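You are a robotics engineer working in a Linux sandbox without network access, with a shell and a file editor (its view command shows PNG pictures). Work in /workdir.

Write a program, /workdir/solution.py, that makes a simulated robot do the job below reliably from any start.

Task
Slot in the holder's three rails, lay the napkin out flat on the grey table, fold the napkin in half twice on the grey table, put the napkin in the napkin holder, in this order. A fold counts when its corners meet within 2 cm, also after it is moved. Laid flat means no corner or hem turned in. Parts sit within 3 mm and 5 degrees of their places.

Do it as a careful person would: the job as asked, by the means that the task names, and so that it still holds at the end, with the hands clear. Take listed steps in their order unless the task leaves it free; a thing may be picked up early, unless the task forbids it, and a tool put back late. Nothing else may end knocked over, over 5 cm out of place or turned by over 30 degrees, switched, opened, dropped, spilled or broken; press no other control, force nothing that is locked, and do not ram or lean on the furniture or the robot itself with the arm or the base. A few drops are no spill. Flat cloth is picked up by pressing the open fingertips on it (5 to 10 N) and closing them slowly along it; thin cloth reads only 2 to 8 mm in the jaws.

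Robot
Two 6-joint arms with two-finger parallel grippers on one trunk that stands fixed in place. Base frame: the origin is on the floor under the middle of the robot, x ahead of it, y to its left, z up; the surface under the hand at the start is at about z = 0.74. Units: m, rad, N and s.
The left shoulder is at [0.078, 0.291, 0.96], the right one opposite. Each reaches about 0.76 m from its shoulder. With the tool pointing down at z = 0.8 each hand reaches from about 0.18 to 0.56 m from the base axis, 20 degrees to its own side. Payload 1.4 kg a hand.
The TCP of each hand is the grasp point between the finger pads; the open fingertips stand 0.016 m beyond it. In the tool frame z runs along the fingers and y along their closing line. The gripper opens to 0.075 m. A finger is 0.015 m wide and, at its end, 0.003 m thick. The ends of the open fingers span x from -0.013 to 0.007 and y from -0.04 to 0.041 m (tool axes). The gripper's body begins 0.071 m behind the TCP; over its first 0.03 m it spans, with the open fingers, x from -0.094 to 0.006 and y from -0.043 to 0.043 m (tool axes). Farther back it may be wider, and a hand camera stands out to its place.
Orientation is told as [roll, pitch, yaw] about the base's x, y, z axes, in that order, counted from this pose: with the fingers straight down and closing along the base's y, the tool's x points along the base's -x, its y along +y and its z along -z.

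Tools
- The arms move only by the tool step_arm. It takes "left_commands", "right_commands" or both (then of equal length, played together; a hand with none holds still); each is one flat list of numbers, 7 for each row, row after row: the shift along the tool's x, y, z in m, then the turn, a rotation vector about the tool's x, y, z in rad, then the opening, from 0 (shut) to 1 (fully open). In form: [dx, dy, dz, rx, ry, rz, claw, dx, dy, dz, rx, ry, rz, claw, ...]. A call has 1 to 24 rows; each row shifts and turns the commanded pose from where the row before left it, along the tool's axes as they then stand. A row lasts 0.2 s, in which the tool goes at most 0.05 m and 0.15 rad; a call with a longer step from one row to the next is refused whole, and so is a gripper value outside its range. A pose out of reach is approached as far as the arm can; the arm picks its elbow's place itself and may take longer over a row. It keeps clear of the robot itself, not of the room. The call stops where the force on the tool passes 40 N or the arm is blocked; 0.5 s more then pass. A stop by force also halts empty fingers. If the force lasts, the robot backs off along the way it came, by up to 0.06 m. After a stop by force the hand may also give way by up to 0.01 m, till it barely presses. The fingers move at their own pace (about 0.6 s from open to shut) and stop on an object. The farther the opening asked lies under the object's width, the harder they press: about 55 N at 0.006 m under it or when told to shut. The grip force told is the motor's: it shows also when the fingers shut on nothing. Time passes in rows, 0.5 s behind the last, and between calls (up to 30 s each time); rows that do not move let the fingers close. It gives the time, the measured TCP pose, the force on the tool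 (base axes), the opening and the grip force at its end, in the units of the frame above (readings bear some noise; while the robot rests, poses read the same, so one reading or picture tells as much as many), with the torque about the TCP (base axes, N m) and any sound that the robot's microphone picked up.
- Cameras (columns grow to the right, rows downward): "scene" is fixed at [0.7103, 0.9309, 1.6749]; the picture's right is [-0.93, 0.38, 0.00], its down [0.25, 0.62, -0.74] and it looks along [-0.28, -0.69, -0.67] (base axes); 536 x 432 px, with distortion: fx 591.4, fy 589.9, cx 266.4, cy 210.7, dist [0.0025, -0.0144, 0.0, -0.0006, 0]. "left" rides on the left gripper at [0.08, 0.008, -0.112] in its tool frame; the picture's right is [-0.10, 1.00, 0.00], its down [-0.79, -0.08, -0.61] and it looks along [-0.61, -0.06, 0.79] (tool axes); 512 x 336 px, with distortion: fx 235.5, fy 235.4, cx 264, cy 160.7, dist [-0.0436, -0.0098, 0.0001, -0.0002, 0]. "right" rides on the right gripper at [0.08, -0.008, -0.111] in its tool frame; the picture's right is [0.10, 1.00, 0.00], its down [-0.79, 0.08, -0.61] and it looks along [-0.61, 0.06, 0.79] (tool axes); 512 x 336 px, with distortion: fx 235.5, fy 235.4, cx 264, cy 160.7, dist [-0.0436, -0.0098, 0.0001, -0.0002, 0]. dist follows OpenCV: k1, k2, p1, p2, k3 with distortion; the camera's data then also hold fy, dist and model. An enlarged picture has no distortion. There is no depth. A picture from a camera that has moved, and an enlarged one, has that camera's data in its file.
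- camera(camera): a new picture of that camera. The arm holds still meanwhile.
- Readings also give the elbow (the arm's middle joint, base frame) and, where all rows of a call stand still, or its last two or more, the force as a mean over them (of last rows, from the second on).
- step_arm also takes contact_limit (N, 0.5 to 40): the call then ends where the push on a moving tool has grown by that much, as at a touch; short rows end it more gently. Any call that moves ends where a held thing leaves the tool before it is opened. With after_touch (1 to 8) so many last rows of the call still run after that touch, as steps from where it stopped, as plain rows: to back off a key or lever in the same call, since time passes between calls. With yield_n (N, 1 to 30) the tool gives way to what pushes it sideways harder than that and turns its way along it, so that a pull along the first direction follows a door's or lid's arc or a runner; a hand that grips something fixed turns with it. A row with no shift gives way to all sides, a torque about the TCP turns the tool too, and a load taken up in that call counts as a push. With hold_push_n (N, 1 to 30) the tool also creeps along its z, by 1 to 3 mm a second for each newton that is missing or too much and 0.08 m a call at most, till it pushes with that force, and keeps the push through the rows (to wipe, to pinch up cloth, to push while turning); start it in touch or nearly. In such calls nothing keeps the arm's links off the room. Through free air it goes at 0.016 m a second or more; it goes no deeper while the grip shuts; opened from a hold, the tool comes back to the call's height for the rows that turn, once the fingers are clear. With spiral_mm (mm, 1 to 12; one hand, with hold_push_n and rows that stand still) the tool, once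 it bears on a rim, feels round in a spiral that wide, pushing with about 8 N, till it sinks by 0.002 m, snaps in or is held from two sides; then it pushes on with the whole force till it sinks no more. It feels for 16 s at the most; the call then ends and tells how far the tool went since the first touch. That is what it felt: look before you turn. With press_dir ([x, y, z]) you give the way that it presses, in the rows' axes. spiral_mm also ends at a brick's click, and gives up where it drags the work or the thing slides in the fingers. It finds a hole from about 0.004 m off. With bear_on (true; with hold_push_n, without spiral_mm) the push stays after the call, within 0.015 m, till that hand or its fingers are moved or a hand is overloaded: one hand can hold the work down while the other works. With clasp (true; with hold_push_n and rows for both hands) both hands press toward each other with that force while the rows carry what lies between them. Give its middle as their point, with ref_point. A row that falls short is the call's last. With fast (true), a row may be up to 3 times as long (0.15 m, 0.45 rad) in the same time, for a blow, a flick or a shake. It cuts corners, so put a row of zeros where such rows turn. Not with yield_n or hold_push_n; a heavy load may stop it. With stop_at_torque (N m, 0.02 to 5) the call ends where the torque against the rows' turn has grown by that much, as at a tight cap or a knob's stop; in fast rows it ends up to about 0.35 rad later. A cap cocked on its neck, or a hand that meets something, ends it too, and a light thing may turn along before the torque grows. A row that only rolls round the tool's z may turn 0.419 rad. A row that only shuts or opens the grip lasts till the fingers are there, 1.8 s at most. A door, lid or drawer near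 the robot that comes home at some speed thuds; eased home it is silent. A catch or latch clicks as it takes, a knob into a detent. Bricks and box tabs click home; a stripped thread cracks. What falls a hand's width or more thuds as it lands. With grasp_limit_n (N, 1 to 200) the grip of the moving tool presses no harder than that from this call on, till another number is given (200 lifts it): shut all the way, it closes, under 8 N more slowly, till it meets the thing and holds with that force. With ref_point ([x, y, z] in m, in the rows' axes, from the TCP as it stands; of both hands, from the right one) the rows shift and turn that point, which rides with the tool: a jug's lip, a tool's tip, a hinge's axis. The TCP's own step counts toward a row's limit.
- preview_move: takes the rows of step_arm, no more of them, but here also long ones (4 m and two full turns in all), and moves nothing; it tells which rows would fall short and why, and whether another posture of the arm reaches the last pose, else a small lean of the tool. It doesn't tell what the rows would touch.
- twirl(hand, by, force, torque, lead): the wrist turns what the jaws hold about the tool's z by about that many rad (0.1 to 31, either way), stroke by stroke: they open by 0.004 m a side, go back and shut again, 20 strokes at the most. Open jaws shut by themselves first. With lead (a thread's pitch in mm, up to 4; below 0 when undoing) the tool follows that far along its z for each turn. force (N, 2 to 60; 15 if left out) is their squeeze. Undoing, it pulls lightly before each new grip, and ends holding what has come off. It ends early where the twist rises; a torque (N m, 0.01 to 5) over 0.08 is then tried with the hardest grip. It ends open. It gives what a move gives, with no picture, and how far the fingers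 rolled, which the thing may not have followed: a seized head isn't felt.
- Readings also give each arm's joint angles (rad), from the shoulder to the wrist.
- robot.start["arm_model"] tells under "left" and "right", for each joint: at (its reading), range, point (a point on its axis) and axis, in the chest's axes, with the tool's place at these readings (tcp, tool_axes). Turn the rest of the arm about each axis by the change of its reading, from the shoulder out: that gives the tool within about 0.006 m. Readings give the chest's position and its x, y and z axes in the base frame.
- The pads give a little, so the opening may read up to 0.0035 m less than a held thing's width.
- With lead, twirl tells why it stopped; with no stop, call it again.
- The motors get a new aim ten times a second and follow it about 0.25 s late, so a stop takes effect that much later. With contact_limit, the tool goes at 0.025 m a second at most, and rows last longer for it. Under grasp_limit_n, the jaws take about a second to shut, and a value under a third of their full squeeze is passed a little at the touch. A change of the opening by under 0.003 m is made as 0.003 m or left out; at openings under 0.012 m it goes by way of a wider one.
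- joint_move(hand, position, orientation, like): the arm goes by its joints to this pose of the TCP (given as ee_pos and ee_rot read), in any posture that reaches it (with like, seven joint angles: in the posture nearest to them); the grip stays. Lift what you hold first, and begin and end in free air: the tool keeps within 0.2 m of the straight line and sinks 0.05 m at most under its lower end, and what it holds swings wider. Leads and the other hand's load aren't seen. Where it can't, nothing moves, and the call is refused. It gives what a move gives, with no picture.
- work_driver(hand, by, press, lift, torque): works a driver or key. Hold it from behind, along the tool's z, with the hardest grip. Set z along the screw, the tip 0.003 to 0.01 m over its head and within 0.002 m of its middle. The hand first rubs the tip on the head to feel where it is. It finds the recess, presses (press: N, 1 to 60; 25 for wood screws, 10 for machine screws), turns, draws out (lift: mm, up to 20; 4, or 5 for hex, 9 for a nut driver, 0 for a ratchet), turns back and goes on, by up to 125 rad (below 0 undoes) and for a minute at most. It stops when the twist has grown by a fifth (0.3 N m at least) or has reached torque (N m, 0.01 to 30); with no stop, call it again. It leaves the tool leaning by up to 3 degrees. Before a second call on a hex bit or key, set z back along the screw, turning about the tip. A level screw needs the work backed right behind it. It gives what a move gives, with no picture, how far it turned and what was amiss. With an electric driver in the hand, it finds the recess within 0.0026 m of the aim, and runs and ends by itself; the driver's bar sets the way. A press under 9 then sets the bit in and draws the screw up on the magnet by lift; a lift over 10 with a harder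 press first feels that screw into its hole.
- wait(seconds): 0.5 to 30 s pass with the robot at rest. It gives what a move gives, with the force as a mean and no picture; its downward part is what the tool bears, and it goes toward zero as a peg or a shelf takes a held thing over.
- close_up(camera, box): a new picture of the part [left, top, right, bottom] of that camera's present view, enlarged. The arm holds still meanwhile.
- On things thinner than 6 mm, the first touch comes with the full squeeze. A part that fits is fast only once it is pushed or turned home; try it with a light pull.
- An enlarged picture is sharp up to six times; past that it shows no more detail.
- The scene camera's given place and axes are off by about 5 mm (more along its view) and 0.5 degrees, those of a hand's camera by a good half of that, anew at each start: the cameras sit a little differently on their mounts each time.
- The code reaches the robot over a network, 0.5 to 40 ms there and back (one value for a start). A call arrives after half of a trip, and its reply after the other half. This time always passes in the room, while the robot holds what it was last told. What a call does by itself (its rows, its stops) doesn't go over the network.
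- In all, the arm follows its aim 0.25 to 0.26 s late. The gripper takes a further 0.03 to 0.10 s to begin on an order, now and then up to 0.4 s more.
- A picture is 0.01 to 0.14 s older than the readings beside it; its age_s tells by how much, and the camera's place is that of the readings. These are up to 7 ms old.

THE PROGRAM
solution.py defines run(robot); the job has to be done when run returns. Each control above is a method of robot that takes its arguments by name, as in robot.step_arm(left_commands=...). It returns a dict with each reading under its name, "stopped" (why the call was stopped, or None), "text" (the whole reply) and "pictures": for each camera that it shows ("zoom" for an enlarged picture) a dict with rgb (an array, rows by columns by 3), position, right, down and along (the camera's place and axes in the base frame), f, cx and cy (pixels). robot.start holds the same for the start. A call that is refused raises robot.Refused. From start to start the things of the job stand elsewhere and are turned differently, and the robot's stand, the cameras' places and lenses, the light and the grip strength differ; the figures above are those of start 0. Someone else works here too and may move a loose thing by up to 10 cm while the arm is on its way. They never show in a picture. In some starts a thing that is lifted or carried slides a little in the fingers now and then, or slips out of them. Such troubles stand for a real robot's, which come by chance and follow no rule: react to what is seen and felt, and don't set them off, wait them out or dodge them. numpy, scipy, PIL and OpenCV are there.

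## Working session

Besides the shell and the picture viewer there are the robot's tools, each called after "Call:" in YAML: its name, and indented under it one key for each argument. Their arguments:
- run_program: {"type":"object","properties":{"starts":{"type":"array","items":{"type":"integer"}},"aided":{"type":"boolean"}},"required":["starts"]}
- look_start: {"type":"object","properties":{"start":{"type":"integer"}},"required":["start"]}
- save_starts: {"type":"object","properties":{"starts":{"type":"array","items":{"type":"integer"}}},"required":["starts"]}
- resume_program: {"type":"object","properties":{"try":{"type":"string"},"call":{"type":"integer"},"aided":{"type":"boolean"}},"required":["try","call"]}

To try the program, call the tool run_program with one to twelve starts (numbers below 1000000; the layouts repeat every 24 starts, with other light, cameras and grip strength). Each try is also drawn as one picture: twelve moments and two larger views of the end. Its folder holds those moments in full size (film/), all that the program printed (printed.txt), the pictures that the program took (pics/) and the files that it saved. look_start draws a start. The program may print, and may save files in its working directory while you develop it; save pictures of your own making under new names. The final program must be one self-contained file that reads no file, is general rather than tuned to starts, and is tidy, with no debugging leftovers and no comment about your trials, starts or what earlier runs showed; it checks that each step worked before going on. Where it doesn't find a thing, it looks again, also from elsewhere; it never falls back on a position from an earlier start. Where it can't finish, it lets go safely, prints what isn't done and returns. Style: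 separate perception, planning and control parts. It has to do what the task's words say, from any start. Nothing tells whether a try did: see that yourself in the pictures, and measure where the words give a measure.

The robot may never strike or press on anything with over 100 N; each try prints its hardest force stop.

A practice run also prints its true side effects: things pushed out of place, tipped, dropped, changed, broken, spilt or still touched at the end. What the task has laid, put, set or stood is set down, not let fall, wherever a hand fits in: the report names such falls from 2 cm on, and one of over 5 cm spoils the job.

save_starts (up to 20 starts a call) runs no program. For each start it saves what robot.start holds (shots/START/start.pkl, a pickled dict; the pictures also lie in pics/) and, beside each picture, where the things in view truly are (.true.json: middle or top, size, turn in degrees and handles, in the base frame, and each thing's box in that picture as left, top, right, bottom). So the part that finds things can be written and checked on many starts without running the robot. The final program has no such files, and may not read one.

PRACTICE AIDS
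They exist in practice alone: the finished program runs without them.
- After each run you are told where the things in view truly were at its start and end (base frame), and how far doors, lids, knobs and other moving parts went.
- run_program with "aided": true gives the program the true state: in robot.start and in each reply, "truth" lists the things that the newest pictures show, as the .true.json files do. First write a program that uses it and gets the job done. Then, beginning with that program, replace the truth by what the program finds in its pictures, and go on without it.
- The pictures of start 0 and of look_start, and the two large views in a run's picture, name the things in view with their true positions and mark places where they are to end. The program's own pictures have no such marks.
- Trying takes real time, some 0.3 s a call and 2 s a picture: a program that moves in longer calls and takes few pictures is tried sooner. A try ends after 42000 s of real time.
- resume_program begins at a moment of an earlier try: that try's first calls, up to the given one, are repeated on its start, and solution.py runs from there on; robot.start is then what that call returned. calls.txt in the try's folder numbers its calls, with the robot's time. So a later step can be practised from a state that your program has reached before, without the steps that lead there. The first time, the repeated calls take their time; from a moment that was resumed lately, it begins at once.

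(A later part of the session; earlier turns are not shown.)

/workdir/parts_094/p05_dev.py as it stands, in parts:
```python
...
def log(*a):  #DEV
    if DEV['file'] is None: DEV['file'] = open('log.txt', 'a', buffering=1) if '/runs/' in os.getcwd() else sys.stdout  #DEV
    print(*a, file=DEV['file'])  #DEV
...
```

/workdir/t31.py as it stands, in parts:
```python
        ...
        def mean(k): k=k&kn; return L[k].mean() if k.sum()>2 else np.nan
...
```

```bash
cd /workdir; grep -n "stand_free" parts*/p*.py | head -20; cat > t71.py <<'EOF'
import glob,re,sys,numpy as np
B=np.array([-10, -27, -13, -16, -15, -18]);A=np.array([10, 20, 15, 13, 15, 18])
for d in sorted(glob.glob('runs/'+sys.argv[1])):
  LL=open(d+'/log.txt').readlines(); s=d[-3:]
  for h,n in (('l','left'),('r','right')):
    X=[]
    for i,l in enumerate(LL):
        if l.startswith('  pic') and f' {n} ' in l and ('survey' in l or 'hover' in l or 'cal' in l):
            p=[x for x in LL[max(0,i-4):i] if f' {h} n=' in x]
            if p and 'stopped' not in p[-1]: X.append([float(v) for v in re.search(r'lag=\[([^\]]*)',p[-1]).group(1).split()])
    X=np.array(X); r=np.maximum(X/A,X/B); s+=f' | {h} n{len(X)} >1.6: {(r.max(1)>1.6).mean():.2f} >2.5: {(r.max(1)>2.5).mean():.2f} >4: {(r.max(1)>4).mean():.2f} first5 {r[:5].max(1).round(1)} p90 {np.percentile(r,90,axis=0).round(1)}'
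  print(s)
EOF
python t71.py '061*'
```

```text
parts/p60_control.py:71:    def stand_free(self):
parts/p70_job.py:44:            arm.stand_free()
parts_039/p60_control.py:71:    def stand_free(self):
parts_039/p70_job.py:44:            arm.stand_free()
parts_043/p60_control.py:71:    def stand_free(self):
parts_043/p70_job.py:44:            arm.stand_free()
parts_049/p60_control.py:71:    def stand_free(self):
parts_049/p70_job.py:44:            arm.stand_free()
parts_050/p60_control.py:71:    def stand_free(self):
parts_050/p70_job.py:44:            arm.stand_free()
parts_061/p60_control.py:71:    def stand_free(self):
parts_061/p70_job.py:44:            arm.stand_free()
parts_072/p60_control.py:71:    def stand_free(self):
parts_072/p70_job.py:44:            arm.stand_free()
parts_076/p60_control.py:71:    def stand_free(self):
parts_076/p70_job.py:44:            arm.stand_free()
parts_078/p60_control.py:71:    def stand_free(self):
parts_078/p70_job.py:44:            arm.stand_free()
parts_082/p60_control.py:71:    def stand_free(self):
parts_082/p70_job.py:44:            arm.stand_free()
112 | l n44 >1.6: 0.25 >2.5: 0.02 >4: 0.00 first5 [1.1 2.4 1.4 1.5 1.5] p90 [1.3 1.4 2.1 1.6 1.4 1.4] | r n40 >1.6: 0.33 >2.5: 0.03 >4: 0.00 first5 [1.4 1.5 1.4 1.7 1.5] p90 [1.5 1.6 1.8 1.6 1.4 1.6]
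113 | l n41 >1.6: 0.29 >2.5: 0.05 >4: 0.02 first5 [1.1 1.2 1.5 1.3 1.6] p90 [1.  1.4 2.1 1.7 1.2 1.6] | r n38 >1.6: 0.24 >2.5: 0.03 >4: 0.00 first5 [1.1 2.2 1.2 1.6 1.2] p90 [1.2 1.2 1.7 1.6 1.2 1.4]
114 | l n36 >1.6: 0.42 >2.5: 0.14 >4: 0.00 first5 [1.3 1.6 1.4 1.7 1.4] p90 [1.2 1.4 2.5 1.9 1.4 1.3] | r n36 >1.6: 0.36 >2.5: 0.00 >4: 0.00 first5 [1.4 2.1 1.4 1.1 1.9] p90 [1.1 1.4 1.8 1.5 1.3 1.5]
115 | l n42 >1.6: 0.57 >2.5: 0.14 >4: 0.00 first5 [1.6 1.6 1.2 1.2 1.5] p90 [1.2 1.9 3.4 2.2 1.5 1.5] | r n41 >1.6: 0.37 >2.5: 0.05 >4: 0.00 first5 [1.2 0.9 1.8 1.3 1.4] p90 [1.2 1.8 2.1 1.7 1.2 1.4]
116 | l n31 >1.6: 0.26 >2.5: 0.03 >4: 0.00 first5 [1.1 1.2 1.3 1.2 1.3] p90 [1.1 1.2 1.8 1.5 1.5 1.3] | r n40 >1.6: 0.35 >2.5: 0.10 >4: 0.05 first5 [1.2 2.2 1.4 1.5 1.4] p90 [1.3 1.8 1.9 1.7 1.6 1.5]
117 | l n33 >1.6: 0.58 >2.5: 0.27 >4: 0.06 first5 [1.3 2.2 1.2 1.8 1.4] p90 [0.9 1.9 3.7 2.6 1.1 1.3] | r n35 >1.6: 0.31 >2.5: 0.09 >4: 0.03 first5 [1.1 3.6 5.2 1.5 2.9] p90 [1.4 1.4 2.  1.5 1.1 1.5]
118 | l n35 >1.6: 0.37 >2.5: 0.11 >4: 0.03 first5 [1.3 1.2 1.4 1.4 1.4] p90 [1.6 1.3 2.6 2.1 1.3 1.4] | r n40 >1.6: 0.28 >2.5: 0.00 >4: 0.00 first5 [1.4 0.8 1.3 1.5 1.2] p90 [1.8 1.3 1.5 1.4 1.3 1.6]
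119 | l n41 >1.6: 0.66 >2.5: 0.27 >4: 0.07 first5 [1.3 1.8 1.9 1.2 1.3] p90 [0.9 1.8 3.7 2.8 1.6 1.4] | r n47 >1.6: 0.40 >2.5: 0.11 >4: 0.00 first5 [1.2 2.1 1.6 1.7 1.4] p90 [1.2 1.5 2.2 2.1 1.1 1.6]
120 | l n39 >1.6: 0.41 >2.5: 0.18 >4: 0.03 first5 [1.  2.2 1.3 2.3 1.2] p90 [1.4 1.5 2.9 1.9 1.6 1.3] | r n43 >1.6: 0.21 >2.5: 0.02 >4: 0.00 first5 [1.3 1.8 1.4 1.4 1.4] p90 [1.2 1.3 1.5 1.5 1.1 1.6]
121 | l n47 >1.6: 0.49 >2.5: 0.15 >4: 0.02 first5 [1.1 0.9 1.4 1.4 2.5] p90 [1.1 1.5 2.4 2.3 1.5 1.3] | r n43 >1.6: 0.28 >2.5: 0.00 >4: 0.00 first5 [1.4 1.5 1.4 1.5 1.4] p90 [1.7 1.4 1.6 1.5 1.1 1.4]
122 | l n37 >1.6: 0.51 >2.5: 0.14 >4: 0.03 first5 [1.5 1.2 1.2 1.3 1.2] p90 [1.2 1.5 3.5 1.8 1.7 1.6] | r n35 >1.6: 0.43 >2.5: 0.03 >4: 0.00 first5 [1.2 1.  1.6 1.3 1.2] p90 [1.7 1.2 1.5 1.8 1.5 1.4]
123 | l n34 >1.6: 0.47 >2.5: 0.06 >4: 0.00 first5 [1.4 2.2 1.3 1.6 1.4] p90 [1.  1.7 2.3 1.8 1.1 1.3] | r n34 >1.6: 0.47 >2.5: 0.00 >4: 0.00 first5 [1.5 1.9 1.3 1.4 1.4] p90 [0.9 1.3 1.6 1.5 1.6 1.6]
```

```bash
cd /workdir && ls parts && wc -l parts/*
```

```text
base0.py
dev.py
p00_head.py
p05_dev.py
p10_geometry.py
p20_view.py
p22_holder.py
p24_calibration.py
p26_rails.py
p30_napkin.py
p32_sheet.py
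p34_hems.py
p40_kin.py
p42_poses.py
p44_grips.py
p45_folds.py
p46_slots.py
p60_control.py
p70_job.py
p72_cloth.py
p74_spread.py
p76_rails.py
p78_fold.py
p90_run.py
    18 parts/base0.py
    93 parts/dev.py
    35 parts/p00_head.py
    66 parts/p05_dev.py
    91 parts/p10_geometry.py
   182 parts/p20_view.py
   100 parts/p22_holder.py
    93 parts/p24_calibration.py
   116 parts/p26_rails.py
   116 parts/p30_napkin.py
    62 parts/p32_sheet.py
    28 parts/p34_hems.py
   108 parts/p40_kin.py
   120 parts/p42_poses.py
   153 parts/p44_grips.py
   110 parts/p45_folds.py
    97 parts/p46_slots.py
   239 parts/p60_control.py
   134 parts/p70_job.py
   152 parts/p72_cloth.py
   173 parts/p74_spread.py
   233 parts/p76_rails.py
   271 parts/p78_fold.py
    38 parts/p90_run.py
  2828 total
```

```bash
cd /workdir && cat parts/p60*
```

```text
# =============================================================================
# Control: the arms
# =============================================================================

class Halt(Exception):
    """A step that cannot be finished."""


class Arm:
    """One arm's readings and commands.

    goal is where the tool is meant to be. The pose that the robot is told, aim, leads it by
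    what the joints' friction takes, and by what a wanted push on the work takes."""

    BEHIND = np.array([-10, -27, -13, -16, -15, -18]) * 1e-3
    AHEAD = np.array([10, 20, 15, 13, 15, 18]) * 1e-3
    PLAY = np.array([3.2, 1.1, 0.0, 1.6, 2.5, 3.7]) * 1e-3
    STIFFNESS = np.array([80.0, 80.0, 80.0, 10.0, 10.0, 10.0])

    def __init__(self, name, start):
        self.name, self.side = name, 1 if name == "left" else -1
        chest = Pose(start["chest position"], np.array(start["chest axes"]).T)
        self.told = self.chain = Chain(start["arm_model"][name], chest)
        tool = Pose(start[name + "_ee_pos"], Rotation.from_euler("xyz", start[name + "_ee_rot"]).as_matrix() @ FINGERS_DOWN)
        self.told_mount = self.mount = tool.inverse() @ View(start["pictures"][name]).pose
        self.opening, self.lead = JAW_TRAVEL, np.zeros(6)
        self.read(start)
        self.restart()

    def read(self, reply):
        self.motors = np.array(reply[self.name + "_joint angles"])[Chain.MOVING]
        self.width = reply[self.name + "_gripper_width"]
        self.squeeze = reply[self.name + "_gripper_force"]

    def read_camera(self, camera):
        """Takes the joint angles from the pose that is told with a picture."""
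        tool, slopes = self.told.jacobian(self.motors)
        error = tool.error_to(camera @ self.told_mount.inverse())
        self.motors = self.motors + np.linalg.lstsq(slopes, error, rcond=1e-3)[0]

    def calibrate(self, offsets, mount):
        self.chain = self.told.offset_by(offsets)
        self.mount = self.told_mount.turned(mount[3:]).shifted(mount[:3])
        self.goal = self.chain.forward(self.goal_q)

    @property
    def q(self):
        return self.motors - self.PLAY * np.clip(self.lead / self.AHEAD, -1, 1)

    @property
    def pose(self):
        return self.chain.forward(self.q)

    def restart(self):
        """Takes the command to lie where the arm is."""
        self.aim_q, self.lead, self.push = self.motors, np.zeros(6), np.zeros(3)
        self.stay()

    def stay(self):
        """Makes the place that the arm has got to its goal."""
        self.goal_q, self.goal = self.q, self.pose

    def advance(self, q, push):
        """Moves the goal on to these joint angles, and gives the aim that brings the arm there."""
        self.lead = np.clip(self.lead + 5 * (q - self.goal_q), self.BEHIND, self.AHEAD)
        (self.goal, slopes), self.goal_q, self.push = self.chain.jacobian(q), q, push
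        return q + self.lead + slopes[:3].T @ push / self.STIFFNESS

    def stand_free(self):
        """Takes in that the arm stands in free air: the robot's command lies no farther off than friction allows."""
        self.aim_q = self.q + np.clip(self.aim_q - self.q, 1.6 * self.BEHIND, 1.6 * self.AHEAD)

    def trim(self):
        """The aim that takes out what is left of the error in free air."""
        error = self.goal_q - self.q
        lag = np.clip(self.aim_q - self.q, 1.6 * self.BEHIND, 1.6 * self.AHEAD)
        lead = np.where(error > 0, np.maximum(lag, 0.8 * self.AHEAD), np.minimum(lag, 0.8 * self.BEHIND))
        self.lead = np.where(np.abs(error) > 0.0015, lead, lag - error)
        return self.goal_q + self.lead

    @property
    def tip(self):
        return self.pose @ FINGERTIP

    @property
    def miss(self):
        return self.goal @ FINGERTIP - self.tip


class Way:
    """A waypoint: the tool's pose, the jaws' opening and the force to push with. None keeps the pose or opening."""

    def __init__(self, pose=None, opening=None, push=(0.0, 0.0, 0.0), swing=False):
        self.pose, self.opening, self.push, self.swing = pose, opening, np.array(push, float), swing


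class Rig:
    """The robot's arms and cameras."""

    def __init__(self, robot):
        self.robot = robot
        self.arms = {name: Arm(name, robot.start) for name in HANDS}
        self.left, self.right = self.arms["left"], self.arms["right"]
        self.grey = {name: View(picture).grey for name, picture in robot.start["pictures"].items()}
        self.scene = View(robot.start["pictures"]["scene"])
        self.reply = robot.start

    def other(self, arm):
        return self.left if arm is self.right else self.right

    def read(self, reply):
        self.reply = reply
        for arm in self.arms.values():
            arm.read(reply)

    def look(self, camera, box=None):
        if box is None:
            reply = self.robot.camera(camera=camera)
        else:
            reply = self.robot.close_up(camera=camera, box=[int(v) for v in box])
        picture = reply["pictures"][camera if box is None else "zoom"]
        view = View(picture, self.grey[camera])
        if camera in self.arms:
            arm = self.arms[camera]
            arm.read_camera(view.pose)
            view.pose = arm.pose @ arm.mount
            view.mark_fingers(arm.pose, arm.width)
        for arm in self.arms.values():
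            if arm.name != camera:
                view.mark_balls(arm.chain.body(arm.q))
        record(self, camera, picture, reply, view)  #DEV
        return view

    def zoom(self, point, reach):
        """An enlarged picture from the scene camera of the level square that reaches so far round the point."""
        pixels = self.scene.project(point + reach * np.array([[x, y, 0.0] for x in (-1, 1) for y in (-1, 1)]))
        low = np.clip(pixels.min(axis=0), 0, self.scene.size - 41)
        return self.look("scene", np.r_[low, np.clip(pixels.max(axis=0), low + 40, self.scene.size - 1)])

    def move(self, *legs, speed=0.035, settle=0.0, free=True, **options):
        """Runs legs, each a dict from arm to Way, the arms in step. speed is in metres a row.

        With settle, it corrects the end till it is that near. A move in free air that falls short
        is tried once more. Tells whether it ran to its end."""
        tracks = {arm: [] for arm in self.arms.values() if any(arm in leg for leg in legs)}
        for number, leg in enumerate(legs):
            count = max(self.rows_for(arm, way, speed) for arm, way in leg.items())
            parts = np.arange(1, count + 1) / count
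            if number == len(legs) - 1 and count > 1:
                parts = np.r_[parts[:-1], 1 - 0.3 / count, 1.0]
            for arm, track in tracks.items():
                track += self.track(arm, leg.get(arm, Way(push=arm.push)), parts)
        ends = {arm: Way(arm.goal, arm.opening) for arm in tracks}
        done = self.play(tracks, **options)
        if free and not done and not self.reply["stopped"]:
            done = self.move(ends, speed=speed, free=False)
        if done and settle:
            self.settle(list(tracks), settle)
        return done

    def go(self, arm, pose=None, opening=None, push=(0.0, 0.0, 0.0), swing=False, **options):
        return self.move({arm: Way(pose, opening, push, swing)}, **options)

    def settle(self, arms, within, tries=3):
        for _ in range(tries):
            off = [arm for arm in arms if norm(arm.miss) > within or arm.goal.gap(arm.pose)[1] > 8 * within]
            if not off:
                return
            self.play({arm: [(arm.trim(), arm.opening)] for arm in off})

    @staticmethod
    def rows_for(arm, way, speed):
        q = arm.goal_q if way.pose is None else arm.chain.solve(way.pose, None if way.swing else arm.goal_q)[0]
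        shift, turn = arm.goal.gap(arm.chain.forward(q))
        turn = max(turn, np.abs(q - arm.goal_q).max() * (1.0 if way.swing else 0.5))
        jaws = 0.0 if way.opening is None else abs(way.opening - arm.opening)
        return int(np.ceil(max(shift / speed, turn / min(0.13, 6 * speed), norm(way.push - arm.push) / 4,
                               jaws / speed if speed < 0.01 else 0.0, 0.5)))

    @staticmethod
    def track(arm, way, parts):
        """The aims and openings of one leg: straight, or by the joints if it is a swing."""
        begin, begin_q, push, opening = arm.goal, arm.goal_q, arm.push, arm.opening
        end = begin if way.pose is None else way.pose
        end_q = arm.chain.solve(end)[0] if way.swing else None
        arm.opening = opening if way.opening is None else float(np.clip(way.opening, 0, JAW_TRAVEL))
        rows = []
        for part in parts:
            if way.swing:
                q = begin_q + part * (end_q - begin_q)
            else:
                q = arm.chain.solve(begin.toward(end, part), arm.goal_q)[0]
                if part == 1 and norm(arm.chain.forward(q) @ FINGERTIP - end @ FINGERTIP) > .004: log('UNREACHED', arm.name, end.p, arm.chain.forward(q).gap(end))  #DEV
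            rows.append((arm.advance(q, push + part * (way.push - push)), opening + part * (arm.opening - opening)))
        return rows

    def play(self, tracks, **options):
        """Sends tracks of (aim, opening) as rows that keep to the robot's limits."""
        rows = {arm: [] for arm in tracks}
        last = {arm: arm.aim_q for arm in tracks}
        for aims in zip(*tracks.values()):
            gaps = [arm.told.forward(last[arm]).gap(arm.told.forward(q)) for arm, (q, _) in zip(tracks, aims)]
            count = int(np.ceil(max(max(shift / 0.047, turn / 0.143, 0.5) for shift, turn in gaps)))
            for arm, (q, opening) in zip(tracks, aims):
                for before, after in zip(np.linspace(last[arm], q, count + 1), np.linspace(last[arm], q, count + 1)[1:]):
                    step = arm.told.forward(before).inverse() @ arm.told.forward(after)
                    rows[arm].append((after, [*step.p, *rotvec(step.R), opening / JAW_TRAVEL]))
                last[arm] = q
        for first in range(0, len(next(iter(rows.values()))), 24):
            chunks = {arm: rows[arm][first:first + 24] for arm in rows}
            self.read(self.robot.step_arm(**{arm.name + "_commands": [float(v) for _, row in chunk for v in row]
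                                             for arm, chunk in chunks.items()}, **options))
            for arm, chunk in chunks.items():
                arm.aim_q = chunk[-1][0]
            trace(self, chunks)  #DEV
            if self.reply["stopped"]:
                for arm in chunks:
                    arm.restart()
                return False
            short = [arm for arm in chunks if arm.name + " hand out of reach" in self.reply["text"]]
            if short:
                for arm in chunks:
                    self.resync(arm)
                return False
        return True

    def resync(self, arm):
        """Sets the robot's command to where the arm is, after rows that fell short."""
        arm.restart()
        try:
            self.read(self.robot.joint_move(hand=arm.name, position=self.reply[arm.name + "_ee_pos"],
                                            orientation=self.reply[arm.name + "_ee_rot"],
                                            like=self.reply[arm.name + "_joint angles"]))
            log('  RESYNC', arm.name, ((arm.aim_q - arm.motors) * 1000).round(), self.reply['time_s'], self.reply['text'][:200] if self.reply['stopped'] else '')  #DEV
        except self.robot.Refused:
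            log('  RESYNC refused')  #DEV
            arm.stay()
```

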